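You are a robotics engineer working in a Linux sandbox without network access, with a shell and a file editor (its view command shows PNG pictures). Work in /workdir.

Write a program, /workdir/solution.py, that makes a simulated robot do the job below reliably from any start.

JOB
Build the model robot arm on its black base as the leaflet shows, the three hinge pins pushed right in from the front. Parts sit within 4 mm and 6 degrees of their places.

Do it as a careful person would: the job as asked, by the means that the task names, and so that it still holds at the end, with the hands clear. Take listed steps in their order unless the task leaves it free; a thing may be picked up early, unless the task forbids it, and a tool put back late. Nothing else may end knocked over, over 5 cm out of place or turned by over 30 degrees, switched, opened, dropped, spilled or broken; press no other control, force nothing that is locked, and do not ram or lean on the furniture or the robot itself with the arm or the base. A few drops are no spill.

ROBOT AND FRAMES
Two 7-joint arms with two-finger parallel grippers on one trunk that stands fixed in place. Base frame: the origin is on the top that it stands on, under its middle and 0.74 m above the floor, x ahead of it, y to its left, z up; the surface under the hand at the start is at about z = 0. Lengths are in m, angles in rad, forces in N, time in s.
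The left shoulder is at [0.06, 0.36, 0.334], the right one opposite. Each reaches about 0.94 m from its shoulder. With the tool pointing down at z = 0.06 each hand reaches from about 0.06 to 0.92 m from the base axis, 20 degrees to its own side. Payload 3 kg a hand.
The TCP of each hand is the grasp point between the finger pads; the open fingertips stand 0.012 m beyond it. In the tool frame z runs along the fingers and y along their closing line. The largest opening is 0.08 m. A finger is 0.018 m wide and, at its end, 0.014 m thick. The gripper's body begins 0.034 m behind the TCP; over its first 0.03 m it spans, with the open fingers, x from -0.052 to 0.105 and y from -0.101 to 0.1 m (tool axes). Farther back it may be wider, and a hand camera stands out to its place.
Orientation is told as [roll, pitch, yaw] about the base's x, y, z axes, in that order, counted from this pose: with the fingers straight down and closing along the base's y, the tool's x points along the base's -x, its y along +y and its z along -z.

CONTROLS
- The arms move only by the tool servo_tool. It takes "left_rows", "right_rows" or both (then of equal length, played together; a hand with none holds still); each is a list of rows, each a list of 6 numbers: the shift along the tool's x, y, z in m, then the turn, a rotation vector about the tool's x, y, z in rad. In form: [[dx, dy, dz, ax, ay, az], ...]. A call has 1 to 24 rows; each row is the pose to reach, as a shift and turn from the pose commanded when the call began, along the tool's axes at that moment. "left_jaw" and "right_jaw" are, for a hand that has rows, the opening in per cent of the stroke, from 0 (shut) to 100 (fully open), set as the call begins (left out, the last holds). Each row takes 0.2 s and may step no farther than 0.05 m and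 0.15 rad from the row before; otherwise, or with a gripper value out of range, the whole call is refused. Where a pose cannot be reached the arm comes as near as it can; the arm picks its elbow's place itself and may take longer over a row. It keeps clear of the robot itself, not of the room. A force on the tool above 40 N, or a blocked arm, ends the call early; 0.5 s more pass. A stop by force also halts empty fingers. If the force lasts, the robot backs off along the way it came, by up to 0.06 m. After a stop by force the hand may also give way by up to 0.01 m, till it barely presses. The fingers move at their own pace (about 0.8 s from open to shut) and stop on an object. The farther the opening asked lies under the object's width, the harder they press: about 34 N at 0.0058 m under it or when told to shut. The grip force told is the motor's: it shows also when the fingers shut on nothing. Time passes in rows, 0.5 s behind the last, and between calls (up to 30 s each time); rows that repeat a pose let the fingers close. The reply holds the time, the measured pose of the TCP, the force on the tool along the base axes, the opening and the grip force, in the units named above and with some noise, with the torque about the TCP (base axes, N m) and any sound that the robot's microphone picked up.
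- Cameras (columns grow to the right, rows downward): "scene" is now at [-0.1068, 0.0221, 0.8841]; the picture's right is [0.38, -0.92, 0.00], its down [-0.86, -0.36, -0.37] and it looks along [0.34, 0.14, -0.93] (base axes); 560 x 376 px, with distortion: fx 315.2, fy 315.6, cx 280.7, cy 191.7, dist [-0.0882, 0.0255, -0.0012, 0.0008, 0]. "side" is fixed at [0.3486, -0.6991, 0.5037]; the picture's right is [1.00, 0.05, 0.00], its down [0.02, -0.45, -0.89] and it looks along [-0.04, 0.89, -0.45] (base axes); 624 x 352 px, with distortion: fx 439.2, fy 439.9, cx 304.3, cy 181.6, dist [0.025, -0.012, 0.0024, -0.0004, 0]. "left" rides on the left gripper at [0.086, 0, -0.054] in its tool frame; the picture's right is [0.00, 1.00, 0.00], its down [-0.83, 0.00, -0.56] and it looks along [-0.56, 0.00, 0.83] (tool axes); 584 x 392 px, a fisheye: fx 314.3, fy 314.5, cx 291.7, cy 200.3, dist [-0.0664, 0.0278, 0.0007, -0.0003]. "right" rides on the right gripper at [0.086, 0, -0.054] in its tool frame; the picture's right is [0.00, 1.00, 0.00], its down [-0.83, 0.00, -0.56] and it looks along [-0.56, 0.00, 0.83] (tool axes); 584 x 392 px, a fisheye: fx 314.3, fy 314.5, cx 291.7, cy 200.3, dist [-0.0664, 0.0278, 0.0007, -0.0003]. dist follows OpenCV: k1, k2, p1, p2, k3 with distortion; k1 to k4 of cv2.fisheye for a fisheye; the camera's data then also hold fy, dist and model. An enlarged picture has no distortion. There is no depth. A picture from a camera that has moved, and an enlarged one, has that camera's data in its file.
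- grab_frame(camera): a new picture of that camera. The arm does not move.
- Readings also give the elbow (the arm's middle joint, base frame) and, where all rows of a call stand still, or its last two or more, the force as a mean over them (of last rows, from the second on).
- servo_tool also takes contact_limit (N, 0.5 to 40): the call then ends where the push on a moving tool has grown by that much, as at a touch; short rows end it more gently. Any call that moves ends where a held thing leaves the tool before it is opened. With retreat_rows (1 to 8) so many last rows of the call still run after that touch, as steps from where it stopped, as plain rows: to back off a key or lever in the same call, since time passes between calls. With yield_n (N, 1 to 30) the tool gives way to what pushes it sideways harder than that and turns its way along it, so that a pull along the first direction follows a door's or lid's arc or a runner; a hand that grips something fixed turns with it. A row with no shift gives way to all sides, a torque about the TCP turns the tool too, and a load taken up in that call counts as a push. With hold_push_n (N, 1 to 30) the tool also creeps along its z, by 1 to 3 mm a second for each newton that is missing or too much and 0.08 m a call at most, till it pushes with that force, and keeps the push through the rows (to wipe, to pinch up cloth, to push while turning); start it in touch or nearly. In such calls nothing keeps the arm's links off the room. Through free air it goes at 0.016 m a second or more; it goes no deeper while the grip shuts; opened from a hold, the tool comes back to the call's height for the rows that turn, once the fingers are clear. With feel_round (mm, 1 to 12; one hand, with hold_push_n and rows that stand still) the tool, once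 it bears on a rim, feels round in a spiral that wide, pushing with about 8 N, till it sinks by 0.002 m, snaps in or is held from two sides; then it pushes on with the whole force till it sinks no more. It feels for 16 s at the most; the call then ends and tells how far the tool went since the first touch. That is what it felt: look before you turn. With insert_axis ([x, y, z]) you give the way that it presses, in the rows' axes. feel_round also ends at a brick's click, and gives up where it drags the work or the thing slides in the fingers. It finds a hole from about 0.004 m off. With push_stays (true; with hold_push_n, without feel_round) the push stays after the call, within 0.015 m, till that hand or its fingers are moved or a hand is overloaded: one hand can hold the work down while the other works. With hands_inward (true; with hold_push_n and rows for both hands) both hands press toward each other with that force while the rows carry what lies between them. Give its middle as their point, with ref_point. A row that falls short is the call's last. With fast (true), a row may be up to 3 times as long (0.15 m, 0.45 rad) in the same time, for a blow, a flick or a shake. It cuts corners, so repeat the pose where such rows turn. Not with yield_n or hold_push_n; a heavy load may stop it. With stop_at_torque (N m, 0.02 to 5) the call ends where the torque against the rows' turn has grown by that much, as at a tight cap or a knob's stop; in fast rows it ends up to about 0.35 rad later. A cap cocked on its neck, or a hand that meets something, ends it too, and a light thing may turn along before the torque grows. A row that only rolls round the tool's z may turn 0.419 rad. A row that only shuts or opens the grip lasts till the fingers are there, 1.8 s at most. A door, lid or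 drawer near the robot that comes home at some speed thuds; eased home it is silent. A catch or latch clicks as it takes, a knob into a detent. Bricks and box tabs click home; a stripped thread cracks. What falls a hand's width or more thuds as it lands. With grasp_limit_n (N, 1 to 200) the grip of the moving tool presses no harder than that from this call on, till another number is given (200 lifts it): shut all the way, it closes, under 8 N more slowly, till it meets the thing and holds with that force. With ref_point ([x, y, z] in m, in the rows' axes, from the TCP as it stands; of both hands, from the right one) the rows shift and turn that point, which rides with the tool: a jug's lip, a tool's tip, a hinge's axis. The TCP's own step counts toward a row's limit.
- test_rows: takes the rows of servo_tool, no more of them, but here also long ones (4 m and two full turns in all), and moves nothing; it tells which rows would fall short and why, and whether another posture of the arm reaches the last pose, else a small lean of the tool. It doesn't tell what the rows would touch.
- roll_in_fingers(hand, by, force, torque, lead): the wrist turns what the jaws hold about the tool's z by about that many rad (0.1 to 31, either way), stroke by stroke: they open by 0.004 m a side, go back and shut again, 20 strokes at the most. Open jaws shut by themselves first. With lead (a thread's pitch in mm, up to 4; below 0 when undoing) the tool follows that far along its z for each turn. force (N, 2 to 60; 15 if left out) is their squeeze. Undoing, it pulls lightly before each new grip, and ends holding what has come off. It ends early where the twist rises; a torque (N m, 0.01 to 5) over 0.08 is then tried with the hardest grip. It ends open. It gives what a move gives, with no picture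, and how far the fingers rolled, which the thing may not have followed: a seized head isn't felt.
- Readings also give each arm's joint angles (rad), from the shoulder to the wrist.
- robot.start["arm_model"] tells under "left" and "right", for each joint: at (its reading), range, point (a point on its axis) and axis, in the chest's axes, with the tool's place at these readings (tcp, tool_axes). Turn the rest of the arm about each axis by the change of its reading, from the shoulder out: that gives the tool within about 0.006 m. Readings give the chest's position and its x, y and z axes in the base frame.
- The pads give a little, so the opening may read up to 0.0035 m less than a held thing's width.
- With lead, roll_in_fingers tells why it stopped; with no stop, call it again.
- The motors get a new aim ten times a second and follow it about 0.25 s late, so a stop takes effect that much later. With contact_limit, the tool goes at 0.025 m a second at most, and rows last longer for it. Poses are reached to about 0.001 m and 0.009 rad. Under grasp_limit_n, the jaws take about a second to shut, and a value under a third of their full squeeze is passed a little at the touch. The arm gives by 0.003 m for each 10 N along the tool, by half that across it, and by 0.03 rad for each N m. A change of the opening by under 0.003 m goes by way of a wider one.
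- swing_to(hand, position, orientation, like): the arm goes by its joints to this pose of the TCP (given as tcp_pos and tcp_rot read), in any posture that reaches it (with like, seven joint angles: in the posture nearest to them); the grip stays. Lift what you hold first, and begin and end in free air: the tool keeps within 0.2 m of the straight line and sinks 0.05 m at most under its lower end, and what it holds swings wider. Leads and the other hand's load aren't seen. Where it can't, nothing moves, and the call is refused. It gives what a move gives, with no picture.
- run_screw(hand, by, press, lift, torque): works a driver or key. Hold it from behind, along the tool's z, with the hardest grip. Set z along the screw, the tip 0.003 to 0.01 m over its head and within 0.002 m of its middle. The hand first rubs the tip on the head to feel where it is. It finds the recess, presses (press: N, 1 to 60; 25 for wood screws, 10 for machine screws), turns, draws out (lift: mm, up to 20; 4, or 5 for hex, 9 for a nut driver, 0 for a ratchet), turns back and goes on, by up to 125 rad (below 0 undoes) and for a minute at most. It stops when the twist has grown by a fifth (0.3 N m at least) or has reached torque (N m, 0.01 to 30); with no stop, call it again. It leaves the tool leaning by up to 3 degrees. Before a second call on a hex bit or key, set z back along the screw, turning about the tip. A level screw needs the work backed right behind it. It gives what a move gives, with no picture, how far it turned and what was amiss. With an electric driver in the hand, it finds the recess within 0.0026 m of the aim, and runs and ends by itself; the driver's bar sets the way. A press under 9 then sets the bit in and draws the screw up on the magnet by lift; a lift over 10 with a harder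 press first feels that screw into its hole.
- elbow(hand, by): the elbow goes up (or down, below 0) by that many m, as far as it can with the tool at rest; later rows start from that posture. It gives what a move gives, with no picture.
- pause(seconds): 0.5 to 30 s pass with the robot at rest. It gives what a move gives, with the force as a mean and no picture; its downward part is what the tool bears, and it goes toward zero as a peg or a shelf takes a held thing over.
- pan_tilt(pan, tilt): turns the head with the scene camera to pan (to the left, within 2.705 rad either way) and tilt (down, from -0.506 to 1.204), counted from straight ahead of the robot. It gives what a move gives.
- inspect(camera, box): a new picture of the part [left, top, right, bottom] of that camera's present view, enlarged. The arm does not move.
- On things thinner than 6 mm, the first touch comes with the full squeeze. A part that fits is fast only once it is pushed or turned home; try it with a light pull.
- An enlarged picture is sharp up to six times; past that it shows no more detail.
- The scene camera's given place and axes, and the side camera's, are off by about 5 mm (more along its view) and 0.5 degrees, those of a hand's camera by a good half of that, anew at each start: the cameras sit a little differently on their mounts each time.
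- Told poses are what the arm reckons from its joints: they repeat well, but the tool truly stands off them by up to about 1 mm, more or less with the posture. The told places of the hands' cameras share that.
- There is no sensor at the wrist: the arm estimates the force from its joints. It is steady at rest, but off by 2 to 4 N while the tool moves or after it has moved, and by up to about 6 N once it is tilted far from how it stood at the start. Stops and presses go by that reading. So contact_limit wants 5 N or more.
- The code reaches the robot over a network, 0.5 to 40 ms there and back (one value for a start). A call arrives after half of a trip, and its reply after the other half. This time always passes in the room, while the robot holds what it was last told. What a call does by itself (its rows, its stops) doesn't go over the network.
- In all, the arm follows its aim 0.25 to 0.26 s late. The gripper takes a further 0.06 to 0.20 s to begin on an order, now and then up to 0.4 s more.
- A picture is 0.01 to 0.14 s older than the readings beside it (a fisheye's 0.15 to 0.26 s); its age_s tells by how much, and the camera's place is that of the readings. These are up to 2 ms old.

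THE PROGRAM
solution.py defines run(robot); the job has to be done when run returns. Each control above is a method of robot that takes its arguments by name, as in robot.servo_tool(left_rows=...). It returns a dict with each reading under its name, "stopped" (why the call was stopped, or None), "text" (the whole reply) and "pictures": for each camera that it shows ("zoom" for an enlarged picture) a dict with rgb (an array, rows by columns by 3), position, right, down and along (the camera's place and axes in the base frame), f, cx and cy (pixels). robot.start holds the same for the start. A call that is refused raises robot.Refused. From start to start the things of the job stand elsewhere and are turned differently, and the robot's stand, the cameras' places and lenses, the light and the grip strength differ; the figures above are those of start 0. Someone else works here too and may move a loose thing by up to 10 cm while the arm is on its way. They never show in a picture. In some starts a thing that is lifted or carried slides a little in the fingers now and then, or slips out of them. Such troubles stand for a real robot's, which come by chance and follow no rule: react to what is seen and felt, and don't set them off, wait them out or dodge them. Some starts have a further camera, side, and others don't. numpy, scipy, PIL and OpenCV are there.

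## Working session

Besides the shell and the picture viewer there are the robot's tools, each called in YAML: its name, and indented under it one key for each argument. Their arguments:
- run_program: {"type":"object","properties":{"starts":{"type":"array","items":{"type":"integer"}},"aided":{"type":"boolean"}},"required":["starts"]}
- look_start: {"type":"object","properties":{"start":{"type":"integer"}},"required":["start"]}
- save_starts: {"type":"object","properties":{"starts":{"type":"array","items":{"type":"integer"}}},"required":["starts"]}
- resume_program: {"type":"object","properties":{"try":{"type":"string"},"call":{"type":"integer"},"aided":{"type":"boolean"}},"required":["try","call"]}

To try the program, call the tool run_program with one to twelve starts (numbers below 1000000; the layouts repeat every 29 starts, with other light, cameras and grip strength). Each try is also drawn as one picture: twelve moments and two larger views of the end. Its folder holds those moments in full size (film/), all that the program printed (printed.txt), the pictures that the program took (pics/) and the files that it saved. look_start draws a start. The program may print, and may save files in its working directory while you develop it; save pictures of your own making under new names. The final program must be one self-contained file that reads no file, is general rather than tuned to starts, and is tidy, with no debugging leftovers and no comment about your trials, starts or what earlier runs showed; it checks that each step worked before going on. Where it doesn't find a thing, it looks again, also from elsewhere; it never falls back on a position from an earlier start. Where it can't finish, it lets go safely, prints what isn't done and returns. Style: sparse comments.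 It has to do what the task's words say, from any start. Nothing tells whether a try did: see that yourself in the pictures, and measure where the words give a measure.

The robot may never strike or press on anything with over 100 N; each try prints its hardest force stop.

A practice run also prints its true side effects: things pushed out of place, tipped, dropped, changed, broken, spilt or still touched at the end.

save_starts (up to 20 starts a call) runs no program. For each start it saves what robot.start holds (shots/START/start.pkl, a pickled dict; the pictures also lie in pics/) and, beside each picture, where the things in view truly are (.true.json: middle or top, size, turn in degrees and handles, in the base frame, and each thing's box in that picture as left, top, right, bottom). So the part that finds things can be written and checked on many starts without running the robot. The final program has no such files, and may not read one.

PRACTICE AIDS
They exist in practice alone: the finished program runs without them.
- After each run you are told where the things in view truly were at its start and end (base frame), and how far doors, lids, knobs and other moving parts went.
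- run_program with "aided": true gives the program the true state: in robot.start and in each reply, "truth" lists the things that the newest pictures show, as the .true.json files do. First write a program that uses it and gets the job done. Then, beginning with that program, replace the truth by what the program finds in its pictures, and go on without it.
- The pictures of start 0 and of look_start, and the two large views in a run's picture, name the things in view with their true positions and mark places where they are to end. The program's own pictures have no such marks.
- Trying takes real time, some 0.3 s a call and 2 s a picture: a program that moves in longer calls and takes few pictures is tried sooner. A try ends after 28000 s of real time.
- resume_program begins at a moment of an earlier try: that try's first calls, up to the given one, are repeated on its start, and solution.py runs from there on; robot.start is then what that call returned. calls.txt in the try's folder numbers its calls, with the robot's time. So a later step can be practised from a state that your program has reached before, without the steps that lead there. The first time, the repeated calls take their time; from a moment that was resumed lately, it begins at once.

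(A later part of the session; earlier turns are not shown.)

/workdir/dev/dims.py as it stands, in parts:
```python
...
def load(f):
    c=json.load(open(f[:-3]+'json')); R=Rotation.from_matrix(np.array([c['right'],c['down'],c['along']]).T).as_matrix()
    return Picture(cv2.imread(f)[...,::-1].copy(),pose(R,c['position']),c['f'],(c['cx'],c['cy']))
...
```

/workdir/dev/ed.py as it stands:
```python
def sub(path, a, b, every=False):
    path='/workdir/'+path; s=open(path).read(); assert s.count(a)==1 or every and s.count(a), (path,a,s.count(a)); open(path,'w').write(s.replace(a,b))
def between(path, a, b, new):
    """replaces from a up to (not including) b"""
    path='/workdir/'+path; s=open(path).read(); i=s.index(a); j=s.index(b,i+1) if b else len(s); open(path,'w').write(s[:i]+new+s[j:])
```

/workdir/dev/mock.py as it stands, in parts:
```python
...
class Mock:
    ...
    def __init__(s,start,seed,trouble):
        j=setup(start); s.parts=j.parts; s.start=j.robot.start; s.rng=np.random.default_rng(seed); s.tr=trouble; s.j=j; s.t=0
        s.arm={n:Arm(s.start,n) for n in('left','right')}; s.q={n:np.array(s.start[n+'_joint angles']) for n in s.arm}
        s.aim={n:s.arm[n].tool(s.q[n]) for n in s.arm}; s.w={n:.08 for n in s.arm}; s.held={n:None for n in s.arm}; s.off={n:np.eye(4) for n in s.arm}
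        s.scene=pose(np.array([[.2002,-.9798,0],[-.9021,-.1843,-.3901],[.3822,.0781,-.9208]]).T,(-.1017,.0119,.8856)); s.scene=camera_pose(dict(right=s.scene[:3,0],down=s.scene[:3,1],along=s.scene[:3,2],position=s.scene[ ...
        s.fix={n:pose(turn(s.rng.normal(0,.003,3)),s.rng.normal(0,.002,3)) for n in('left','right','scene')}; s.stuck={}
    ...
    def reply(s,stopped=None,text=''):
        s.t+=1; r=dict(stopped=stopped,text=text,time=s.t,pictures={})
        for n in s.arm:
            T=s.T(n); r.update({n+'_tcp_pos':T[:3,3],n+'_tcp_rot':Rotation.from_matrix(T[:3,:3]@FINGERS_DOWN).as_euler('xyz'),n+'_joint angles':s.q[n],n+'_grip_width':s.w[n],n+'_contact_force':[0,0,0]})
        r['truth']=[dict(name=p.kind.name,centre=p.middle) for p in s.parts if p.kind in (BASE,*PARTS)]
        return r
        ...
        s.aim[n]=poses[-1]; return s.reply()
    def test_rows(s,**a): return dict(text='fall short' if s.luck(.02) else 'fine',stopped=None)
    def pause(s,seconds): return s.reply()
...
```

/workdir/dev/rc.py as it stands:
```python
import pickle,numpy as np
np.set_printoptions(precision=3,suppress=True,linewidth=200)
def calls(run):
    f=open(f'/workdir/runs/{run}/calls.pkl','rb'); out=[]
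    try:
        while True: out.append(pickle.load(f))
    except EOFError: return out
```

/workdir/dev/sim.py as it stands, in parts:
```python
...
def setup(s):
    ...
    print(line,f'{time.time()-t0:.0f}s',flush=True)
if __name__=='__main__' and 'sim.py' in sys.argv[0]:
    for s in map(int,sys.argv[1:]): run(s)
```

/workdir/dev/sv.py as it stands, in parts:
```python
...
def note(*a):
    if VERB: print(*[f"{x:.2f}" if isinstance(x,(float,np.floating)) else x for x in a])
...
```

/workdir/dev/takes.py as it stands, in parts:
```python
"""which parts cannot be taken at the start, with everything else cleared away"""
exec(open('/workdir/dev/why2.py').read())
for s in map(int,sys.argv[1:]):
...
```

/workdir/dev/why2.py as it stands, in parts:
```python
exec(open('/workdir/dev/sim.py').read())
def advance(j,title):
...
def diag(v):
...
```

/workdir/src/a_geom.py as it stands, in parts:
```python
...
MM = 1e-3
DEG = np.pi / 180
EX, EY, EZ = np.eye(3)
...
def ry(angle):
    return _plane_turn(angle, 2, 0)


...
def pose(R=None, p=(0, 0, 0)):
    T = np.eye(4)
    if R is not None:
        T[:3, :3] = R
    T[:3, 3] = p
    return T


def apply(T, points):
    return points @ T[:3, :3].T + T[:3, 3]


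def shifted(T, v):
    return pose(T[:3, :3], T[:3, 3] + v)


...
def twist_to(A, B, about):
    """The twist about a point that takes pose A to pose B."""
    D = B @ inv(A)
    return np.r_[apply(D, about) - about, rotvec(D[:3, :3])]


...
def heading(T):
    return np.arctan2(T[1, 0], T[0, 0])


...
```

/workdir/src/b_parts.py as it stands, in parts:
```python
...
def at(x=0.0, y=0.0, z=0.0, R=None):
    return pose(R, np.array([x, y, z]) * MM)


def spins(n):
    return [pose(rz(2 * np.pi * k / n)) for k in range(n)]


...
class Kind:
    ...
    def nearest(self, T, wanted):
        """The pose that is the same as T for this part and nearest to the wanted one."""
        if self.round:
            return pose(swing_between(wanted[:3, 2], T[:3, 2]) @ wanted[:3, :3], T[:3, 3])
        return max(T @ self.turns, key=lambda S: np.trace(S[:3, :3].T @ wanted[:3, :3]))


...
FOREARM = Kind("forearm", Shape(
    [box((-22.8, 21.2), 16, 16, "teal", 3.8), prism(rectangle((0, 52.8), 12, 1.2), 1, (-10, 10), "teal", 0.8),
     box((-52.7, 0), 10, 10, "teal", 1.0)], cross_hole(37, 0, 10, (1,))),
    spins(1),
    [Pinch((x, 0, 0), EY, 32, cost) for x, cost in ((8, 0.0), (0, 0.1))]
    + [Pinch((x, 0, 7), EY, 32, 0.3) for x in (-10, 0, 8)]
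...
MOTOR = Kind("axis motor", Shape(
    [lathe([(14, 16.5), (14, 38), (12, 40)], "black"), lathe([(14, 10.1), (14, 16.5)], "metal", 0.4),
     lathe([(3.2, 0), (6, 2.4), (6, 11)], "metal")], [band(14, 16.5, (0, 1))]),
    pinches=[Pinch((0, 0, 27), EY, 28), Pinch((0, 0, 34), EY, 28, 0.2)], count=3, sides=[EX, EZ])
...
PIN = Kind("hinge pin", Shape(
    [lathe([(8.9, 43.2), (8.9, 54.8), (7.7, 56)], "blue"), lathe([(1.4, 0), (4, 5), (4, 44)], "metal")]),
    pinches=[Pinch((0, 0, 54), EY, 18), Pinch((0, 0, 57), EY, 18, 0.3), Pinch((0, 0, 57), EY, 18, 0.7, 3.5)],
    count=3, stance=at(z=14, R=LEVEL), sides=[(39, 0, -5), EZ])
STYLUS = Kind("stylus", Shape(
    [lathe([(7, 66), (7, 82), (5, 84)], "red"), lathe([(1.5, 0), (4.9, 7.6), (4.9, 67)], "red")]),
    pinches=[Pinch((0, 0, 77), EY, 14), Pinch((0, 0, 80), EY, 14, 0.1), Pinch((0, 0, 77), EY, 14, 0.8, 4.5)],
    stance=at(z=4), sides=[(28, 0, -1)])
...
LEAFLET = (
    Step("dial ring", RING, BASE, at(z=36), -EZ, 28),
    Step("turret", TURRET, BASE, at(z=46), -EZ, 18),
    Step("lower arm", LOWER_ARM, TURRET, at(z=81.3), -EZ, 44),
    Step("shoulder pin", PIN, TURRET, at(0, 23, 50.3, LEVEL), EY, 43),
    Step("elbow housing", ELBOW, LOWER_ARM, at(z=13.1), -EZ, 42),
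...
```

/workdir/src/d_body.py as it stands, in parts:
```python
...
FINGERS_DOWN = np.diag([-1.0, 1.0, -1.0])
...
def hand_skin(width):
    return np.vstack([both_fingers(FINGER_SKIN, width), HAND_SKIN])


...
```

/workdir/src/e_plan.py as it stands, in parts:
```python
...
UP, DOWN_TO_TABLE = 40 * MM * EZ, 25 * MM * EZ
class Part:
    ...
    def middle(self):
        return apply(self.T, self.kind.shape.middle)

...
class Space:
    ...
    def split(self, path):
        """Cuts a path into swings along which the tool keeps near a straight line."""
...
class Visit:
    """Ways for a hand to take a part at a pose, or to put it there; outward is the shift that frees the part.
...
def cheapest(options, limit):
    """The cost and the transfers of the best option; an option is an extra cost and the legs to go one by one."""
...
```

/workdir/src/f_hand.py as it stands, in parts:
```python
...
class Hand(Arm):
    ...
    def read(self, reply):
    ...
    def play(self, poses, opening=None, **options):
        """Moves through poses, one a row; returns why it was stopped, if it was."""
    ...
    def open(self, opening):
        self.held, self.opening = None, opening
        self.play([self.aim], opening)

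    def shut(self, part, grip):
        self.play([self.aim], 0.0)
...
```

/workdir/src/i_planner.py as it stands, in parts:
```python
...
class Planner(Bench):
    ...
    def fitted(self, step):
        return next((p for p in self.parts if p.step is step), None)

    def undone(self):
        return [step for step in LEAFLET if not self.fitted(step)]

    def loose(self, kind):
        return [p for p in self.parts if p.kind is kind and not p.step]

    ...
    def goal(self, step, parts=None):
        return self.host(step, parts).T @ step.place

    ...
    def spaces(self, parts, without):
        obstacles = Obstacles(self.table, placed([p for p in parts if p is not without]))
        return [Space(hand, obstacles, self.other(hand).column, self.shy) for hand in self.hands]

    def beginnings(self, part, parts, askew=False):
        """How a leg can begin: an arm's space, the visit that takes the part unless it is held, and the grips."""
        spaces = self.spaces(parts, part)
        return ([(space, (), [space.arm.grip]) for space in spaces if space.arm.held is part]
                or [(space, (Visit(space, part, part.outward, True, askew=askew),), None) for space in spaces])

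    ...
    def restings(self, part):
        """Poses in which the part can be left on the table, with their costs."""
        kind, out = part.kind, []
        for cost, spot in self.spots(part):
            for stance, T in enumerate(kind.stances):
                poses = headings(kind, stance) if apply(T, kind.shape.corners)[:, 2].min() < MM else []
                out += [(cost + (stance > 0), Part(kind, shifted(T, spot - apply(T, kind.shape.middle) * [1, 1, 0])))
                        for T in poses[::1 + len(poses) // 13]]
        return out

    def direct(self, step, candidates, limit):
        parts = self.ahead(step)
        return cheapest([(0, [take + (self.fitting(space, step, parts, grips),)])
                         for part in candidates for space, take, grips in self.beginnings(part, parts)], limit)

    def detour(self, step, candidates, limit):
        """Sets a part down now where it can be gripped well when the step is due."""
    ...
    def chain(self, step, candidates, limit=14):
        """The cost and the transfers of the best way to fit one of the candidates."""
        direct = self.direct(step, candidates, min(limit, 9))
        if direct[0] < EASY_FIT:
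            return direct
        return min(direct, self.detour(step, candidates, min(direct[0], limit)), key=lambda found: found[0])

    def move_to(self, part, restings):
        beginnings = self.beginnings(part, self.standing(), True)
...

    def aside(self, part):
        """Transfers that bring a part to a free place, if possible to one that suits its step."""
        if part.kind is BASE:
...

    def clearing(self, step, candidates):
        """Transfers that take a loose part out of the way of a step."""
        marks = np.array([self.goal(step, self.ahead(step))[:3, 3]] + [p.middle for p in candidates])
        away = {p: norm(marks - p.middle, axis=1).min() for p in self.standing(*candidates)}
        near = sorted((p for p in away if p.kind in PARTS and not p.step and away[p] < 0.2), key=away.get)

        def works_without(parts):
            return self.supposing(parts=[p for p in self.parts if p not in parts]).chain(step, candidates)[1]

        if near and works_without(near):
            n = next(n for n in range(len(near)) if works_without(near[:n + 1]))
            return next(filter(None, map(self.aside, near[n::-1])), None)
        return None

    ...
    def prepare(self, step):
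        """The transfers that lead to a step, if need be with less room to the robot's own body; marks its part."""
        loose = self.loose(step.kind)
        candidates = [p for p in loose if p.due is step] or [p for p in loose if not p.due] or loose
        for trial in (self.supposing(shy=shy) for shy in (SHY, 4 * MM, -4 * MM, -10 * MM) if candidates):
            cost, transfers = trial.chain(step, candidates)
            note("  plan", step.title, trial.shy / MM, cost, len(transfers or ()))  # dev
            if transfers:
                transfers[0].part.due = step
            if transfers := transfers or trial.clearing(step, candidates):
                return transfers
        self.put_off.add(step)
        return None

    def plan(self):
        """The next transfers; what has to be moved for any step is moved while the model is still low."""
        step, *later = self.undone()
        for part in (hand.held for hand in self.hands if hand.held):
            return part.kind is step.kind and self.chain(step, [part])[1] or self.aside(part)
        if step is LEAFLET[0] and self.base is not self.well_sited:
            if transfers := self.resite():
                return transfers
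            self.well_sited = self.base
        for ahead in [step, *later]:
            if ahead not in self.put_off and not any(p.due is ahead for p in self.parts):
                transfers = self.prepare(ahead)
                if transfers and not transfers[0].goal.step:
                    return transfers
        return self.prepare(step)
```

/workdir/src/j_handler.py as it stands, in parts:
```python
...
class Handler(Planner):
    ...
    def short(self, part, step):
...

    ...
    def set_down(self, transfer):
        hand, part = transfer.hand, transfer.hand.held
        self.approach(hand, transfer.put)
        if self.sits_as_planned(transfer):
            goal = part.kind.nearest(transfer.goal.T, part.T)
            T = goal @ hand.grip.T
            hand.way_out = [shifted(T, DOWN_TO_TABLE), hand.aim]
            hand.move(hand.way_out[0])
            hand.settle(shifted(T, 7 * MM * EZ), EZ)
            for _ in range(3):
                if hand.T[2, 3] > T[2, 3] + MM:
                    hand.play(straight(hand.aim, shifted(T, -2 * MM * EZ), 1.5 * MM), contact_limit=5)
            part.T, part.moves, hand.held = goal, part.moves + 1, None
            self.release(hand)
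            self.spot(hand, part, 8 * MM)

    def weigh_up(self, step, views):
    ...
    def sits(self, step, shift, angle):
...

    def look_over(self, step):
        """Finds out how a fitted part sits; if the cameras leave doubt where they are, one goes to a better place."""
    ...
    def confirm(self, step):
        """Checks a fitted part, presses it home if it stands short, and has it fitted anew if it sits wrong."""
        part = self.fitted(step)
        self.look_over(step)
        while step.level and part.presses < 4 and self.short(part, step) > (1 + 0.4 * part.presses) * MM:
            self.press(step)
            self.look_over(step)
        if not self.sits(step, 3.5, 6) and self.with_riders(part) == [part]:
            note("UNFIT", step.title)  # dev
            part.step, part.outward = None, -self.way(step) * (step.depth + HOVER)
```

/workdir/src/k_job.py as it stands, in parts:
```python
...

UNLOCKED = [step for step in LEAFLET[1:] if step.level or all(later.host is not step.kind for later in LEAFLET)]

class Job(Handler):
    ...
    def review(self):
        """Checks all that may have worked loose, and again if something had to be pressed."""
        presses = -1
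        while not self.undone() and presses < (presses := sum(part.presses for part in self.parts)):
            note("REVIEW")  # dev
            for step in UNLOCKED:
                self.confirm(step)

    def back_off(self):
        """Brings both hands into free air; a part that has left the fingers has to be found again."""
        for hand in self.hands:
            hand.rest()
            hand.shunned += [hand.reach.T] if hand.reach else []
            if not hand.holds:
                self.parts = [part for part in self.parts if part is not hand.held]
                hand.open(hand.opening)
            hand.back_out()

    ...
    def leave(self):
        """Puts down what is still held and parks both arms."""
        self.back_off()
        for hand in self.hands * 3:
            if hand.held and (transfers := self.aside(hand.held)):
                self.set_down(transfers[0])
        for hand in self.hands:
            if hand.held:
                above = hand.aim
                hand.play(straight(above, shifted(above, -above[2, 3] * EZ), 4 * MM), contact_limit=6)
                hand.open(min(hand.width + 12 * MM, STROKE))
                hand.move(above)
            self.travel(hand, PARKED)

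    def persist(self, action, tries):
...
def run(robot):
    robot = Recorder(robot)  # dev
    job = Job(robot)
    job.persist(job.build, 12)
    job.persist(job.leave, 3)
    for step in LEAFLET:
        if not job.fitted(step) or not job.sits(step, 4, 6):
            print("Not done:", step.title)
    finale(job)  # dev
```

```bash
cd /workdir; export OMP_NUM_THREADS=1 OPENBLAS_NUM_THREADS=1; grep -n MOCK runs/m3_1/log.txt | tail -5 | cut -c1-150;  sed -n 620,632p runs/m3_1/log.txt | cut -c1-200; cat > /tmp/t3.py <<'E'
exec(open('/workdir/dev/why2.py').read().split("if __name__")[0].replace("exec(open('/workdir/dev/sim.py').read())","exec(open('/workdir/dev/sim.py').read().split('if __name__')[0])"))
j=setup(3); ST={s.title:s for s in LEAFLET}
j.parts=[Part(NAMES[n],T,ST.get(s)) for n,s,T in pickle.load(open('/workdir/runs/m3_1/end.pkl','rb'))]
for p in j.parts: print(p.kind.name,p.middle.round(3),round(heading(p.T)/DEG), p.T[:3,2].round(2), p.step and twist_to(j.goal(p.step),p.kind.nearest(p.T,j.goal(p.step)),p.middle)*1e3)
st=j.undone()[0]
for p in j.loose(MOTOR):
    print(p.middle[:2],*[diag(Visit(x,p,UP,True)) for x in j.spaces(j.parts,p)],sep=' | ')
    print('    ',[round(cheapest([(0,[take])],20)[0],2) for _,take,_ in j.beginnings(p,j.parts,True)], j.direct(st,[p],9)[0], j.detour(st,[p],14)[0], bool(j.move_to(p,j.restings(p))))
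E
python /tmp/t3.py
```

```text
530:107/1.8 MOCK pin slid
571:110/1.9 MOCK hit -0.001 0.001
574:110/1.9 MOCK fitted shelf motor 0 0.001
600:112/1.9 MOCK slid
609:113/1.9 MOCK dropped axis motor [ 0.21 -0.02  0.02]
114/1.9    still stylus 75 108 0.771
114/1.9    still hinge pin 85 85 0.777
114/1.9   found axis motor scene 1 0.764 [ 0.21 -0.02  0.02] -170.598
114/1.9 survey 3 1 lacking []
116/2.0   plan top motor 12.000 inf 0
120/2.0   plan top motor 4.000 inf 0
124/2.1   plan top motor -4.000 inf 0
128/2.2   plan top motor -10.000 inf 0
132/2.2   plan top motor 12.000 inf 0
136/2.3   plan top motor 4.000 inf 0
140/2.4   plan top motor -4.000 inf 0
144/2.4   plan top motor -10.000 inf 0
146/2.5 MISHAP no way to fit the top motor
base [0.28  0.094 0.032] -96 [-0.  0.  1.] None
parts rack [ 0.354 -0.177  0.017] -90 [-0.   -0.01  1.  ] None
pin rest [ 0.251 -0.205  0.006] 67 [ 0. -0.  1.] None
dial ring [0.28  0.088 0.041] -96 [-0.  0.  1.] [ 0.1   -0.033 -0.023 -1.333 -1.033 -2.551]
lower arm [0.28  0.092 0.128] -96 [-0. -0.  1.] [ 1.646  3.833  0.411  3.469  2.131 -0.153]
forearm [ 0.131 -0.065  0.015] 162 [-0. -0.  1.] None
turret [0.279 0.088 0.081] -96 [-0. -0.  1.] [-0.57  -0.064 -0.358  1.317 -2.735  0.032]
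wrist housing [ 0.093 -0.171  0.018] 80 [-0. -0.  1.] None
tool flange [ 0.478 -0.278  0.019] 27 [0. 0. 1.] None
stylus [ 0.353 -0.296  0.046] -103 [-0. -0.  1.] None
hinge pin [ 0.228 -0.25   0.014] -114 [-0.91  0.41  0.  ] None
hinge pin [0.275 0.089 0.159] -96 [-0.99  0.1   0.  ] [ 0.025  0.1   -0.117  0.56   5.346  0.235]
hinge pin [0.274 0.089 0.096] -96 [-0.99  0.1  -0.  ] [-0.072  0.008  0.076  0.175  1.741  2.018]
axis motor [0.285 0.141 0.207] -96 [-0.  0.  1.] [ 0.058 -0.186 -0.103 -0.928  2.023 -0.008]
elbow housing [0.282 0.111 0.186] -96 [-0.  0.  1.] [-0.938 -3.453 -0.165 -6.369 -2.025  0.555]
axis motor [0.285 0.14  0.028] -96 [-0. -0.  1.] [-0.015 -0.076 -0.125  1.692 -0.718  0.003]
axis motor [ 0.206 -0.022  0.02 ] -171 [ 0.  0. -1.] None
[ 0.206 -0.022] | l: hand 280/1824 ik 280 free 247 best 40mm ball 0(link 0) lean 5 | r: hand 280/1824 ik 280 free 248 best 40mm ball 0(link 0) lean 0
     [np.float64(0.06), np.float64(0.01)] inf inf True
```

```bash
cd /workdir; grep -nE "STEP|MISHAP|plan dial|trouble" runs/029_start14/log.txt | sed 's/  */ /g' | cut -c1-170 | head -32; cat > /tmp/c.py <<'E'
exec(open('/workdir/dev/rc.py').read())
cs=calls('029_start14'); last=None
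for i,(n,a,r) in enumerate(cs):
    if isinstance(r,dict) and 'left_joint angles' in r: last=r
    if n=='test_rows' and 'fall short' in r['text']:
        h=list(a)[0][:-5]; print(i,h,last[h+'_joint angles'],last[h+'_tcp_pos'],r['text'][:420].replace('\n',' / '))
E
python /tmp/c.py | head
```

```text
85: 33/4.1 trouble 0.000 turret
86: 41/4.3 plan dial ring 12.000 inf 0
87: 57/4.6 plan dial ring 4.000 inf 0
88: 72/4.8 plan dial ring -4.000 inf 0
89: 82/5.0 plan dial ring -10.000 3.447 1
92: 83/5.1 STEP dial ring | lower arm left aside [-0.16 -0.06 -0.98] [-0. -0.17 -0.98] skew 0.000 [ 0.52 -0.12 0.01]
132: 93/7.1 STEP dial ring | forearm right aside [ 0.1 0.15 -0.98] [-0.17 0. -0.98] skew 0.209 [ 0.52 -0.3 0.02]
149: 93/7.9 MISHAP the forearm is not where it should be
182:127/9.3 STEP dial ring | forearm left aside [ 0.11 0.33 -0.94] [ 0.17 0.3 -0.94] skew 0.419 [0.5 0.64 0.02]
192:128/10.1 MISHAP the left arm cannot follow its path
220:138/10.9 plan dial ring 12.000 inf 0
221:154/11.1 plan dial ring 4.000 inf 0
222:171/11.4 plan dial ring -4.000 inf 0
223:182/11.6 plan dial ring -10.000 3.447 1
224:182/11.6 STEP dial ring | dial ring right fit [-0.46 0.2 -0.87] [-0.3 0.4 -0.87] skew 0.000 [0.32 0.25 0.04]
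230:183/12.2 MISHAP the right arm cannot follow its path
251:192/13.0 plan dial ring 12.000 inf 0
252:209/13.2 plan dial ring 4.000 inf 0
253:225/13.5 plan dial ring -4.000 inf 0
254:238/13.7 plan dial ring -10.000 4.008 1
255:238/13.7 STEP dial ring | dial ring right fit [-0.34 -0.04 -0.94] [-0.31 0.14 -0.94] skew 0.000 [0.32 0.25 0.04]
274:239/14.9 MISHAP no way to fit the dial ring
293:241/15.5 MISHAP no way to fit the dial ring
309:243/15.8 MISHAP no way to fit the dial ring
325:244/16.3 MISHAP no way to fit the dial ring
341:246/16.7 MISHAP no way to fit the dial ring
357:247/17.1 MISHAP no way to fit the dial ring
373:249/17.5 MISHAP no way to fit the dial ring
389:251/17.9 MISHAP no way to fit the dial ring
405:252/18.4 MISHAP no way to fit the dial ring
176 left [1.302, 0.232, 0.194, 2.763, 2.763, -0.508, 0.009] [0.1265, 0.2164, 0.0919] left hand would fall short: row 2, 3, 4 (row 2: the arm would meet the robot's body; short by 0.035 m and 0.0 rad; no clear posture reaches the last pose from here; it does with the tool turned by [-0.262, 0.436, 0.122] rad about the base axes)
177 left [1.302, 0.232, 0.194, 2.763, 2.763, -0.508, 0.009] [0.1265, 0.2164, 0.0919] left hand would fall short: row 2, 3, 4 (row 2: the arm would meet the robot's body; short by 0.035 m and 0.0 rad; no clear posture reaches the last pose from here; it does with the tool turned by [-0.262, 0.436, 0.122] rad about the base axes)
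211 right [0.885, 0.96, 0.496, 1.438, 0.175, 0.798, -1.655] [0.2177, 0.3558, 0.0818] right hand would fall short: row 2, 3, 4 (row 2: the arm would meet the robot's body; short by 0.012 m and 0.0 rad; no clear posture reaches the last pose from here)
212 right [0.885, 0.96, 0.496, 1.438, 0.175, 0.798, -1.655] [0.2177, 0.3558, 0.0818] right hand would fall short: row 2, 3, 4 (row 2: the arm would meet the robot's body; short by 0.012 m and 0.0 rad; no clear posture reaches the last pose from here)
```

```bash
cd /workdir; sed -n '132,192p' runs/029_start14/log.txt | grep -v "kept\|still" | sed "s/\[.stops so far[^]]*\]//; s/  */ /g" | cut -c1-190; python - <<'E'
import pickle,numpy as np
h,ps=pickle.load(open('/workdir/runs/029_start14/map.pkl','rb'))
for n,T in ps: print(n,T[:3,3].round(3),round(np.degrees(np.arctan2(T[1,0],T[0,0]))))
E
```

```text
 93/7.1 STEP dial ring | forearm right aside [ 0.1 0.15 -0.98] [-0.17 0. -0.98] skew 0.209 [ 0.52 -0.3 0.02]
 93/7.3 play right 1 {'right_jaw': 53.37242891337629} err [-0.12 -0.06 -0.56 -2.46 0.69 -1. ] F [-0.29 3. -0.61] w 0.043 
 93/7.3 swing left t 190.300 dq [ 0.06 -0.01 -0.06 0.01 0.06 -0.02 -0.05] err [-0.01 -0.36 0.72 -0.15 -5.15 0.39] 
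 93/7.4 swing left t 191.500 dq [-0.06 -0. 0.06 0.01 0.03 0. -0.03] err [-0.24 0.13 0.59 0.93 -4.27 0.98] 
 93/7.4 swing left t 193.700 dq [ 0.02 0.01 -0.03 -0. 0.01 -0.01 -0.01] err [-0.4 0.23 0.05 -3.89 2.29 -1.83] 
 93/7.5 swing left t 196.200 dq [ 0.26 0. -0.26 0. 0. -0.01 -0. ] err [-0.44 0.34 0.13 -2.6 -0.29 -0.38] 
 93/7.5 swing left t 198.800 dq [ 0.04 0. -0.04 0. -0.01 0. 0. ] err [ 0.55 1.29 -0.49 2.42 1.49 -0.64] 
 93/7.6 swing left t 200.600 dq [-0.02 -0. 0.02 0. -0. -0. -0. ] err [-0.29 0.2 0.14 3.87 -6. 1.02] 
 93/7.6 swing right t 201.800 dq [-0. 0. 0. 0. -0. -0. 0.] err [-0.38 0.21 0.01 -4.51 -2.26 -0.01] 
 93/7.6 swing right t 203.900 dq [ 0. -0. -0. 0. 0. -0. -0.] err [-0.54 -0.84 -0.23 -0.51 -1.28 0.65] 
 93/7.7 swing right t 206.100 dq [-0.03 0. 0.03 -0. -0.01 0.01 0.01] err [-0.26 -0.32 0.05 -3.11 -2.47 -1.88] 
 93/7.7 swing right t 207.400 dq [-0.01 0. 0.01 -0. -0.02 0. 0.01] err [-0.48 -0.36 -0.23 1.08 -4.57 2.19] 
 93/7.8 spot 0.982 207 [ 0.79 0.43 -0.54 -3.28 3.75 2.67]
 93/7.9 play right 5 {} err [ 0.08 -0.24 -0.61 3.7 0.98 -1.06] F [-2.2 2.2 1.2] w 0.043 
 93/7.9 spot 0.316 199 [-0.06 1.65 -0.32 0.49 0.74 7.76]
 93/7.9 MISHAP the forearm is not where it should be
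 93/8.0 play left 1 {'left_jaw': 67.5} err [-0.19 0. 0.24 2.49 -3.15 -0.99] F [ 0.11 -1.64 1.3 ] w 0.054 
 93/8.0 play right 1 {'right_jaw': 53.37242891337629} err [-0.12 -0.14 -0.51 3.7 0.98 -1.06] F [-1.22 2.8 0.55] w 0.043 
 93/8.1 play right 3 {} err [-0.28 -0.66 0.15 -1.28 -1.93 0.06] F [1.3 1.2 1. ] w 0.043 
 96/8.2 swing left t 221.300 dq [ 0.01 0. -0.01 0. -0. -0. 0. ] err [ 0.04 0.7 -0.06 2. -1.41 2. ] 
 96/8.2 swing right t 222.700 dq [-0.01 0. 0.01 0. -0.01 -0.01 0.01] err [-0.17 -0.16 -0.7 4.11 -0.29 -0.21] 
 96/8.3 swing right t 224.400 dq [ 0.05 0. -0.05 0. -0. 0. 0. ] err [ 0.07 -0.03 0.06 1.11 1.43 2.42] 
 96/8.3 swing right t 226.700 dq [ 0.01 0. -0.01 0. -0. -0. 0. ] err [ 0.74 0.8 -0.46 0. -2.41 2. ] 
 98/8.7 found forearm scene 0 0.938 [0.16 0.27 0.02] 49.530
 98/8.7 survey 2 1 lacking []
 98/8.7 vantage right 0.263
 98/8.7 swing right t 232.500 dq [ 0.05 -0. -0.05 -0. 0. 0.01 -0. ] err [ 0.47 -0.57 0.52 -3.34 0.5 -0.62] 
 98/8.7 swing right t 233.900 dq [ 0.01 -0.01 -0.01 0. 0. 0. 0. ] err [-0. -0.35 0.67 -3.28 -1.15 -1.48] 
 98/8.8 play right 1 {'right_jaw': 100.0} err [-0. 0.45 -0.33 -1.3 -1.43 -0.48] F [-0.55 1.11 1.39] w 0.080 
 98/8.8 spot 0.968 275 [ 0.05 0.87 0.24 -3.87 -9.13 0.3 ]
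 98/8.8 twins [(0.97, 0.95), (0.6, 0.02), (0.77, 0.01), (0.57, 0.03)]
104/8.9 plan forearm 12.000 inf 0
117/9.1 plan forearm 4.000 inf 0
127/9.3 plan forearm -4.000 6.405 2
127/9.3 STEP dial ring | forearm left aside [ 0.11 0.33 -0.94] [ 0.17 0.3 -0.94] skew 0.419 [0.5 0.64 0.02]
127/9.7 play left 1 {'left_jaw': 60.99662409536457} err [-0.06 0.2 0.04 -2. -0.41 -0. ] F [-0.53 -2.39 -0.75] w 0.049 
127/9.7 swing right t 268.500 dq [-0.07 -0. 0.07 0. 0.01 -0. -0.01] err [ 0.05 -0.5 0.45 0.99 2.44 1.97] 
127/9.8 swing right t 270.700 dq [-0.08 -0. 0.1 0. -0.03 -0. 0.01] err [-0.12 -0.34 -0.16 -1.42 -1.47 -0. ] 
128/9.8 swing left t 273.900 dq [-0.17 0. 0.17 0. -0.01 0. 0.01] err [-0.31 -0.06 0.38 5.18 -1.79 -1.23] 
128/9.8 swing left t 276.300 dq [-0.01 -0. 0.01 0. 0. 0. -0. ] err [-0.03 -0.1 -0.06 2.47 -2.19 -1.59] 
128/9.9 swing left t 278.500 dq [-0.06 0. 0.06 -0.01 -0.03 0. 0.03] err [-0.38 -0.27 -0.07 0.83 3.19 1.45] 
128/9.9 swing left t 279.800 dq [-0.01 0. 0.02 -0. -0. 0.01 0. ] err [-0.92 -0.71 -1.29 7.76 -0.43 0.41] 
128/10.0 swing left t 283.200 dq [-0.01 0. 0.01 0. -0.01 -0.01 0.01] err [-0.51 -0.25 0.29 -3.05 -0.05 1.94] 
128/10.0 swing left t 286.600 dq [-0.06 -0. 0.06 0. -0.02 -0. 0.03] err [-0.32 0.22 0.36 -0.05 0.54 2.53] 
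128/10.1 MISHAP the left arm cannot follow its path
base [ 0.319  0.248 -0.   ] 51
parts rack [ 0.383 -0.027  0.001] -108
pin rest [ 0.276 -0.049 -0.001] 93
lower arm [0.304 0.384 0.01 ] 110
elbow housing [ 0.355  0.501 -0.   ] -122
wrist housing [ 0.149 -0.153  0.018] -25
axis motor [0.194 0.036 0.001] -1
axis motor [ 0.265 -0.2   -0.   ] -28
tool flange [ 0.166 -0.088  0.   ] 12
stylus [ 0.348 -0.141  0.004] -113
hinge pin [ 0.304 -0.098  0.014] -87
hinge pin [ 0.302 -0.048  0.014] -87
hinge pin [0.299 0.002 0.014] -87
forearm [0.123 0.234 0.016] 50
axis motor [0.276 0.088 0.   ] 8
dial ring [ 0.181  0.372 -0.   ] 81
turret [ 0.072  0.5   -0.   ] 46
```

```bash
cd /workdir; cat src/c_vision.py
```

```text
# ---------------------------------------------------------------- pictures and edge fitting

class Picture:
    """An undistorted picture with its camera's pose; one that is only planned has no colours."""

    def __init__(self, rgb, T, f, centre):
        self.rgb, self.T, self.f, self.centre = rgb, T, f, np.asarray(centre, float)
        self.size = np.array(rgb.shape[1::-1])
        self.levels, self.blind = {}, None

    @property
    def eye(self):
        return self.T[:3, 3]

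    @property
    def matrix(self):
        return np.array([[self.f, 0, self.centre[0]], [0, self.f, self.centre[1]], [0, 0, 1]]) @ self.T[:3, :3].T

    def project(self, points):
        v = (points - self.eye) @ self.T[:3, :3]
        return self.f * v[..., :2] / np.maximum(v[..., 2:], 1e-3) + self.centre

    def rays(self, pixels):
        v = (np.asarray(pixels, float) - self.centre) / self.f
        return np.concatenate([v, np.ones_like(v[..., :1])], -1) @ self.T[:3, :3].T

    def ground(self, pixels, height=0.0):
        ray = self.rays(pixels)
        return self.eye + ray * (height - self.eye[2]) / np.minimum(ray[..., 2:], -1e-3)

    def shows(self, points, border=3):
        uv = self.project(points)
        inside = ((uv > border) & (uv < self.size - 1 - border)).all(-1)
        if self.blind is not None:
            inside[inside] = ~self.blind[tuple(uv[inside].astype(int).T[::-1])]
        return inside

    def cut(self, points, border):
        """The piece of the picture round the points."""
        uv, border = self.project(points), border / self.pixel(points.mean(0))
        (left, top), (right, bottom) = low, _ = np.clip([uv.min(0) - border, uv.max(0) + border], [(0, 0), (8, 8)],
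                                                        [self.size - 8, self.size]).astype(int)
        piece = Picture(self.rgb[top:bottom, left:right], self.T, self.f, self.centre - low)
        piece.blind = self.blind[top:bottom, left:right]
        return piece

    def pixel(self, point):
        return (point - self.eye) @ self.T[:3, 2] / self.f

    def gradients(self, blur):
        if blur not in self.levels:
            smooth = cv2.GaussianBlur(self.rgb.astype(np.float32), (0, 0), blur)
            gx, gy = (cv2.Sobel(smooth, cv2.CV_32F, a, 1 - a, scale=blur / 3.2) for a in (1, 0))
            floor = np.percentile(norm(gx[::5, ::5], axis=2), 40)
            self.levels[blur] = gx, gy, 1.0 + 1.5 * floor
        return self.levels[blur]


def sample(image, uv):
    uv = np.asarray(uv, np.float32)
    return cv2.remap(image, uv[..., 0], uv[..., 1], cv2.INTER_LINEAR, borderMode=cv2.BORDER_REPLICATE)


class Edges:
    """A shape's visible edge points in one picture, each with the picture's edges found across it."""

    def __init__(self, picture, shape, T, reach, hiders=(), count=500):
        self.picture = picture
        self.pixel = picture.pixel(apply(T, shape.middle))
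        spacing = max(3 * self.pixel, shape.radius * 16 / count)
        local, tangent, outward, rim = shape.outline(apply(inv(T), picture.eye), spacing)
        points = apply(T, local)
        seen = picture.shows(points)
        for other, place in hiders:
            seen[seen] = ~other.hides(apply(inv(place), points[seen]), apply(inv(place), picture.eye))
        along = picture.project(points + MM * tangent @ T[:3, :3].T) - picture.project(points)
        seen &= norm(along, axis=1) > 0.25 * MM / self.pixel
        self.local, self.rim, points, along = local[seen], rim[seen], points[seen], unit(along[seen])
        self.uv, self.normal = picture.project(points), along[:, ::-1] * [1, -1]
        self.side = np.sign(dot(picture.project(points + MM * outward[seen] @ T[:3, :3].T) - self.uv, self.normal))
        self.found, self.weight = np.zeros((len(points), 1)), np.ones((len(points), 1))
        if len(points) and picture.rgb.size:
            self.search(along, max(reach / self.pixel, 4.0))

    def search(self, along, reach):
        blur = 1.0 if reach < 12 else 1.6 if reach < 30 else 2.6
        gx, gy, floor = self.picture.gradients(blur)
        step = 0.8 * blur
        offsets = np.arange(-int(reach / step) - 1, int(reach / step) + 2) * step
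        line = self.uv[:, None] + offsets[:, None] * self.normal[:, None]
        gx, gy = (sum(sample(g, line + k * blur * along[:, None]) for k in (-1.5, 0, 1.5)) / 3 for g in (gx, gy))
        nx, ny = self.normal.T[:, :, None, None].astype(np.float32)
        across = norm(gx * nx + gy * ny, axis=2)
        clean = np.maximum(across - 1.5 * norm(gx * ny - gy * nx, axis=2) - 0.5 * floor, 0)
        a, b, c = across[:, :-2], across[:, 1:-1], across[:, 2:]
        strength = np.where((b > a) & (b >= c), clean[:, 1:-1], 0)
        place = offsets[1:-1] + step * 0.5 * (c - a) / np.maximum(2 * b - a - c, 1e-6)
        best = np.argsort(-strength, axis=1)[:, :5]
        strength, self.found = np.take_along_axis(strength, best, 1), np.take_along_axis(place, best, 1)
        self.weight = strength / (strength + 2 * floor) * (0.4 + 0.6 * strength / (strength.max(1, keepdims=True) + 1e-6))

    def match(self, T, sigma):
        """Offset in m from each point to its likely edge, and how sure that is."""
        now = dot(self.picture.project(apply(T, self.local)) - self.uv, self.normal)
        miss = (self.found - now[:, None]) * self.pixel
        weight = self.weight * np.exp(-0.5 * (miss / max(sigma, 1.1 * self.pixel)) ** 2)
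        total = weight.sum(1)
        return (weight * miss).sum(1) / (total + 1e-9), total / (total + 0.15)

    def slopes(self, T, about):
        points = apply(T, self.local)
        R = self.picture.T[:3, :3]
        v = (points - self.picture.eye) @ R
        g = np.c_[self.normal, -dot(self.normal, v[:, :2]) / v[:, 2]] @ R.T * (self.picture.f * self.pixel / v[:, 2:])
        return np.c_[g, np.cross(points - about, g)]


def spread(shift, angle, axes=None):
    """Information matrix of a pose known to within shift (mm) and angle (degrees) along the given axes."""
    A = np.kron(np.eye(2), np.eye(3) if axes is None else axes)
    return A @ np.diag(np.r_[np.ones(3) * shift * MM, np.ones(3) * angle * DEG] ** -2) @ A.T


FIXED = spread(0.001, 0.0001)


def lever(offset):
    """Turns a twist about one point into the same twist about a point that far away."""
    A = np.eye(6)
    A[:3, 3:] = np.cross(offset, np.eye(3))
    return A


class Guess:
    """A shape, where it is thought to be and how firmly; a fit moves T and fills in the rest."""

    def __init__(self, shape, T, prior, about=None):
        self.shape, self.T, self.start, self.prior = shape, T, T, prior
        self.about = apply(T, shape.middle) if about is None else about
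        self.edges, self.info, self.tolerance = [], np.zeros((6, 6)), MM

    @property
    def seen(self):
        return sum(len(e.local) for e in self.edges)

    def score(self, choose=lambda e: e.rim > -2):
        """The share of the chosen edge points that lie on an edge of a picture."""
        sure = np.concatenate([e.match(self.T, self.tolerance)[1][choose(e)] for e in self.edges])
        return float(np.minimum(sure / 0.6, 1).mean()) if len(sure) > 5 else 0.0

    def support(self):
        return (self.score() - 0.6) * self.seen

    def refuted(self, least=0.6):
        return self.seen > 30 and self.score() < least


class View:
    """A picture, what may hide things in it, and how firmly its camera's pose is known."""

    def __init__(self, picture, hiders=(), prior=FIXED):
        self.picture, self.hiders, self.prior = copy.copy(picture), list(hiders), prior
        self.start, self.about = picture.T, picture.eye


def trace(guesses, views, reach, count):
    for guess in guesses:
        others = [(g.shape, g.T) for g in guesses if g is not guess]
        guess.edges = [Edges(v.picture, guess.shape, guess.T, reach, v.hiders + others, count) for v in views]


def fit(guesses, views, reach=4 * MM, count=500, finest=0.0):
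    """Moves shapes and cameras together till the shapes' edges lie on the pictures' edges."""
    while True:
        trace(guesses, views, reach, count)
        pixel = min(e.pixel for guess in guesses for e in guess.edges)
        for sigma in np.geomspace(reach / 2, reach / 5, 5):
            moves = np.linalg.solve(*equations(guesses, views, sigma)).reshape(-1, 6)
            for guess, move in zip(guesses, moves):
                guess.T = twisted(guess.T, move, guess.about)
            for view, move in zip(views, moves[len(guesses):]):
                view.picture.T = twisted(view.picture.T, move, view.about)
        if reach <= max(4.5 * pixel, finest):
            break
        reach /= 2.2
    for guess in guesses:
        guess.tolerance = max(0.3 * MM, 1.1 * pixel, finest / 3)
    return guesses[0]


def refit(guesses, views, alternatives, least):
    """Fits shapes and cameras together; a shape that scores under its least is tried from its alternative starts."""

    def jointly(starts):
        fresh = [Guess(g.shape, T, g.prior, g.about) for g, T in zip(guesses, starts)]
        cameras = [View(v.picture, v.hiders, v.prior) for v in views]
        fit(fresh, cameras, 5 * MM)
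        LAST[:] = fresh, cameras  # dev
        return fresh

    def alone(guess, starts):
        fixed = [View(v.picture, v.hiders + [(g.shape, g.T) for g in found if g is not guess]) for v in views]
        tries = [fit([Guess(guess.shape, T, guess.prior, guess.about)], fixed, 5 * MM, 300) for T in [guess.start, *starts]]
        best = max(tries, key=Guess.support)
        note("    starts", [(round(g.score(), 2), g.seen) for g in tries[:1] + [best]], tries.index(best))  # dev
        return best.T if best.support() > tries[0].support() + 0.03 * tries[0].seen + 3 else guess.start

    found = jointly([guess.T for guess in guesses])
    starts = [alone(g, others) if g.refuted(bar) else g.start for g, others, bar in zip(found, alternatives, least)]
    return found if all(T is g.start for T, g in zip(starts, found)) else jointly(starts)


def equations(guesses, views, sigma):
    """The normal equations for small moves of all shapes and cameras."""
    n = len(guesses)
    info = block_diag(*[x.prior for x in guesses + views])
    pull = -info @ np.concatenate([twist_to(g.start, g.T, g.about) for g in guesses]
                                  + [twist_to(v.start, v.picture.T, v.about) for v in views])
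    for i, guess in enumerate(guesses):
        guess.info = np.zeros((6, 6))
        for k, (view, e) in enumerate(zip(views, guess.edges)):
            miss, sure = e.match(guess.T, sigma)
            J = e.slopes(guess.T, guess.about)
            # neighbouring points err alike, so many of them count for little more than a few
            weight = sure * 25 / max(len(miss), 100) / max(0.15 * MM, 0.6 * e.pixel, 0.3 * sigma) ** 2
            # one picture tells little of how far away a shape is, as its size and its edges are not known exactly
            sight = guess.about - view.about
            slack = np.c_[J[:, :3] @ sight * 0.004, e.side * max(0.15 * MM, 0.3 * e.pixel)]
            J = np.c_[J, -J @ lever(sight), miss, slack]
            H = (J * weight[:, None]).T @ J
            H = H[:13, :13] - H[:13, 13:] @ np.linalg.solve(H[13:, 13:] + np.eye(2), H[13:, :13])
            both = np.r_[6 * i:6 * i + 6, 6 * (n + k):6 * (n + k) + 6]
            guess.info += H[:6, :6]
            info[np.ix_(both, both)] += H[:12, :12]
            pull[both] += H[:12, 12]
    return info, pull
```

```bash
cd /workdir; export OMP_NUM_THREADS=1 OPENBLAS_NUM_THREADS=1; cat > /tmp/e.py <<'E'
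exec(open('/workdir/dev/ed.py').read())
sub('src/f_hand.py','''        self.play([self.aim], opening)

    def shut''','''        if self.play([self.aim], opening):
            self.play([self.aim], opening)

    def shut''')
sub('src/j_handler.py','''1.5 * MM), contact_limit=5)
            part.T, part.moves''','''1.5 * MM), contact_limit=5)
            for _ in range(4):
                if hand.force[2] < -12:
                    hand.play([shifted(hand.aim, -2 * MM * EZ)] * 3)
            part.T, part.moves''')
sub('src/i_planner.py','''        """Poses in which the part can be left on the table, with their costs."""
        kind, out = part.kind, []
''','''        """Poses in which the part can be left on the table or in an empty slot, with their costs."""
        kind = part.kind
        slots = [Part(kind, holder.T @ T @ at(z=2)) for holder in self.parts for k, T in holder.kind.slots if k is kind is PIN]
        out = [(0, slot) for slot in slots if all(norm(p.middle - slot.middle) > 30 * MM for p in self.loose(kind))]
''')
sub('src/i_planner.py','''    def direct(self, step''','''    def hangings(self, hand):
        """Poses, with their costs, in which a part that sits oddly in the fingers can be let go just above the table."""
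        kind, out, spots = hand.held.kind, [], self.spots(hand.held)
        for tilt in np.arange(-45, 46, 15) * DEG:
            tool = pose(FINGERS_DOWN @ ry(tilt))
            T = tool @ inv(hand.grip.T)
            low = min(apply(T, kind.shape.corners)[:, 2].min(), apply(tool, hand_skin(hand.width))[:, 2].min() - 5 * MM)
            out += [(cost + 200 * (apply(T, kind.shape.middle)[2] - low), Part(kind, shifted(S @ T, spot - low * EZ)))
                    for cost, spot in spots for S in spins(8)]
        return out

    def direct(self, step''')
sub('src/i_planner.py','''    def clearing(self, step''','''    def righting(self, candidates):
        """Transfers that lay a part on its side if it is upside down, as one new grip is not enough to right it."""
        for part in candidates:
            up = part.kind.stances[0][2, :3]
            if part.T[2, :3] @ up < -0.7:
                return self.move_to(part, [(cost, p) for cost, p in self.restings(part) if p.T[2, :3] @ up > -0.7])
        return None

    def riddance(self, hand):
        """Transfers that put down what a hand holds, in one way or another."""
        return self.aside(hand.held) or self.move_to(hand.held, self.hangings(hand))

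    def clearing(self, step''')
sub('src/i_planner.py','transfers or trial.clearing(step, candidates):','transfers or trial.righting(candidates) or trial.clearing(step, candidates):')
sub('src/i_planner.py','''        for part in (hand.held for hand in self.hands if hand.held):
            return part.kind is step.kind and self.chain(step, [part])[1] or self.aside(part)
''','''        for hand in self.hands:
            if hand.held:
                return hand.held.kind is step.kind and self.chain(step, [hand.held])[1] or self.riddance(hand)
''')
sub('src/k_job.py','(transfers := self.aside(hand.held))','(transfers := self.riddance(hand))')
sub('src/k_job.py','UNLOCKED = [step for step in LEAFLET[1:] if step.level or all(later.host is not step.kind for later in LEAFLET)]','UNLOCKED = [step for step in LEAFLET if step.kind in (PIN, MOTOR, FOREARM, STYLUS)]')
between('src/k_job.py','        presses = -1','    def back_off','''        steps, presses = UNLOCKED, -1
        while not self.undone() and presses < (presses := sum(part.presses for part in self.parts)):
            note("REVIEW")  # dev
            for step in steps:
                self.confirm(step)
            steps = [step for step in steps if step.level]

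''')
sub('src/k_job.py','job.persist(job.build, 12)','job.persist(job.build, 20)')
sub('src/k_job.py','or not job.sits(step, 4, 6)','or step in UNLOCKED and not job.sits(step, 4, 6)')
sub('src/j_handler.py','''        part = self.fitted(step)
        self.look_over(step)
        while step.level and part.presses < 4 and self.short(part, step) > (1 + 0.4 * part.presses) * MM:''','''        part, slack = self.fitted(step), 1.6 if step.kind is FOREARM else 1.0
        self.look_over(step)
        while step.level and part.presses < 4 and self.short(part, step) > (slack + 0.4 * part.presses) * MM:''')
E
python /tmp/e.py; python build.py dev; cp runs/029_start14/map.pkl dev/map14.pkl; head -20 dev/sv.py; (python dev/sim.py 22 & python dev/sim.py 14; wait)
```

```text
2634 lines
exec(open('/workdir/dev/base.py').read())
def survey(s):
    d=pickle.load(open(sorted(glob.glob(f'/workdir/runs/02[23]_start{s}/survey.pkl'))[-1],'rb')); out=[]
    for p in d['pics']:
        rgb=cv2.imdecode(p['rgb'],1); P=Picture(rgb,p['T'],p['f'],p['centre']); P.blind=np.unpackbits(p['blind'])[:rgb.shape[0]*rgb.shape[1]].reshape(rgb.shape[:2])>0
        P.name,P.q=p['name'],p['q']; out.append(P)
    return d['start'],out
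def note(*a):
    if VERB: print(*[f"{x:.2f}" if isinstance(x,(float,np.floating)) else x for x in a])
VERB=0
class FakeCam:
    def __init__(s,name,T): s.name,s.told,s.fix=name,T,np.eye(4)
def overview(st,P):
    arms=[Arm(st,n) for n in('left','right')]; balls=[np.array(MAST)[:-7]*MM]; solids=[]
    for a,q in zip(arms,P.q):
        own=a.name==P.name
        balls.append(a.filled(q,hand_balls(.08,a.side)[:0 if own else None],0))
        if own: solids=[apply(a.tool(q),s.corners) for s in hand_shape(.08).solids]
    return Overview(FakeCam(P.name,P.T),P,np.vstack(balls),solids)
def err(part,truth):
22 0.31,-0.04, -80  [hinge 0.9] [hinge 1.7] 0.6 0.8 3.1 1.4 3.0 [hinge 0.0] 0.9 1.2 -0.7 -0.6 0.8 0.4 1.0 -0.2 -0.1 51s
14 0.32,0.25,  51  [lower 0.6] [forea 1.6] 3.4 1.9 0.4 1.6 1.2 2.7 1.0 -0.7 -0.2 -0.1 0.5 0.6 -0.0 -0.3 135s
```

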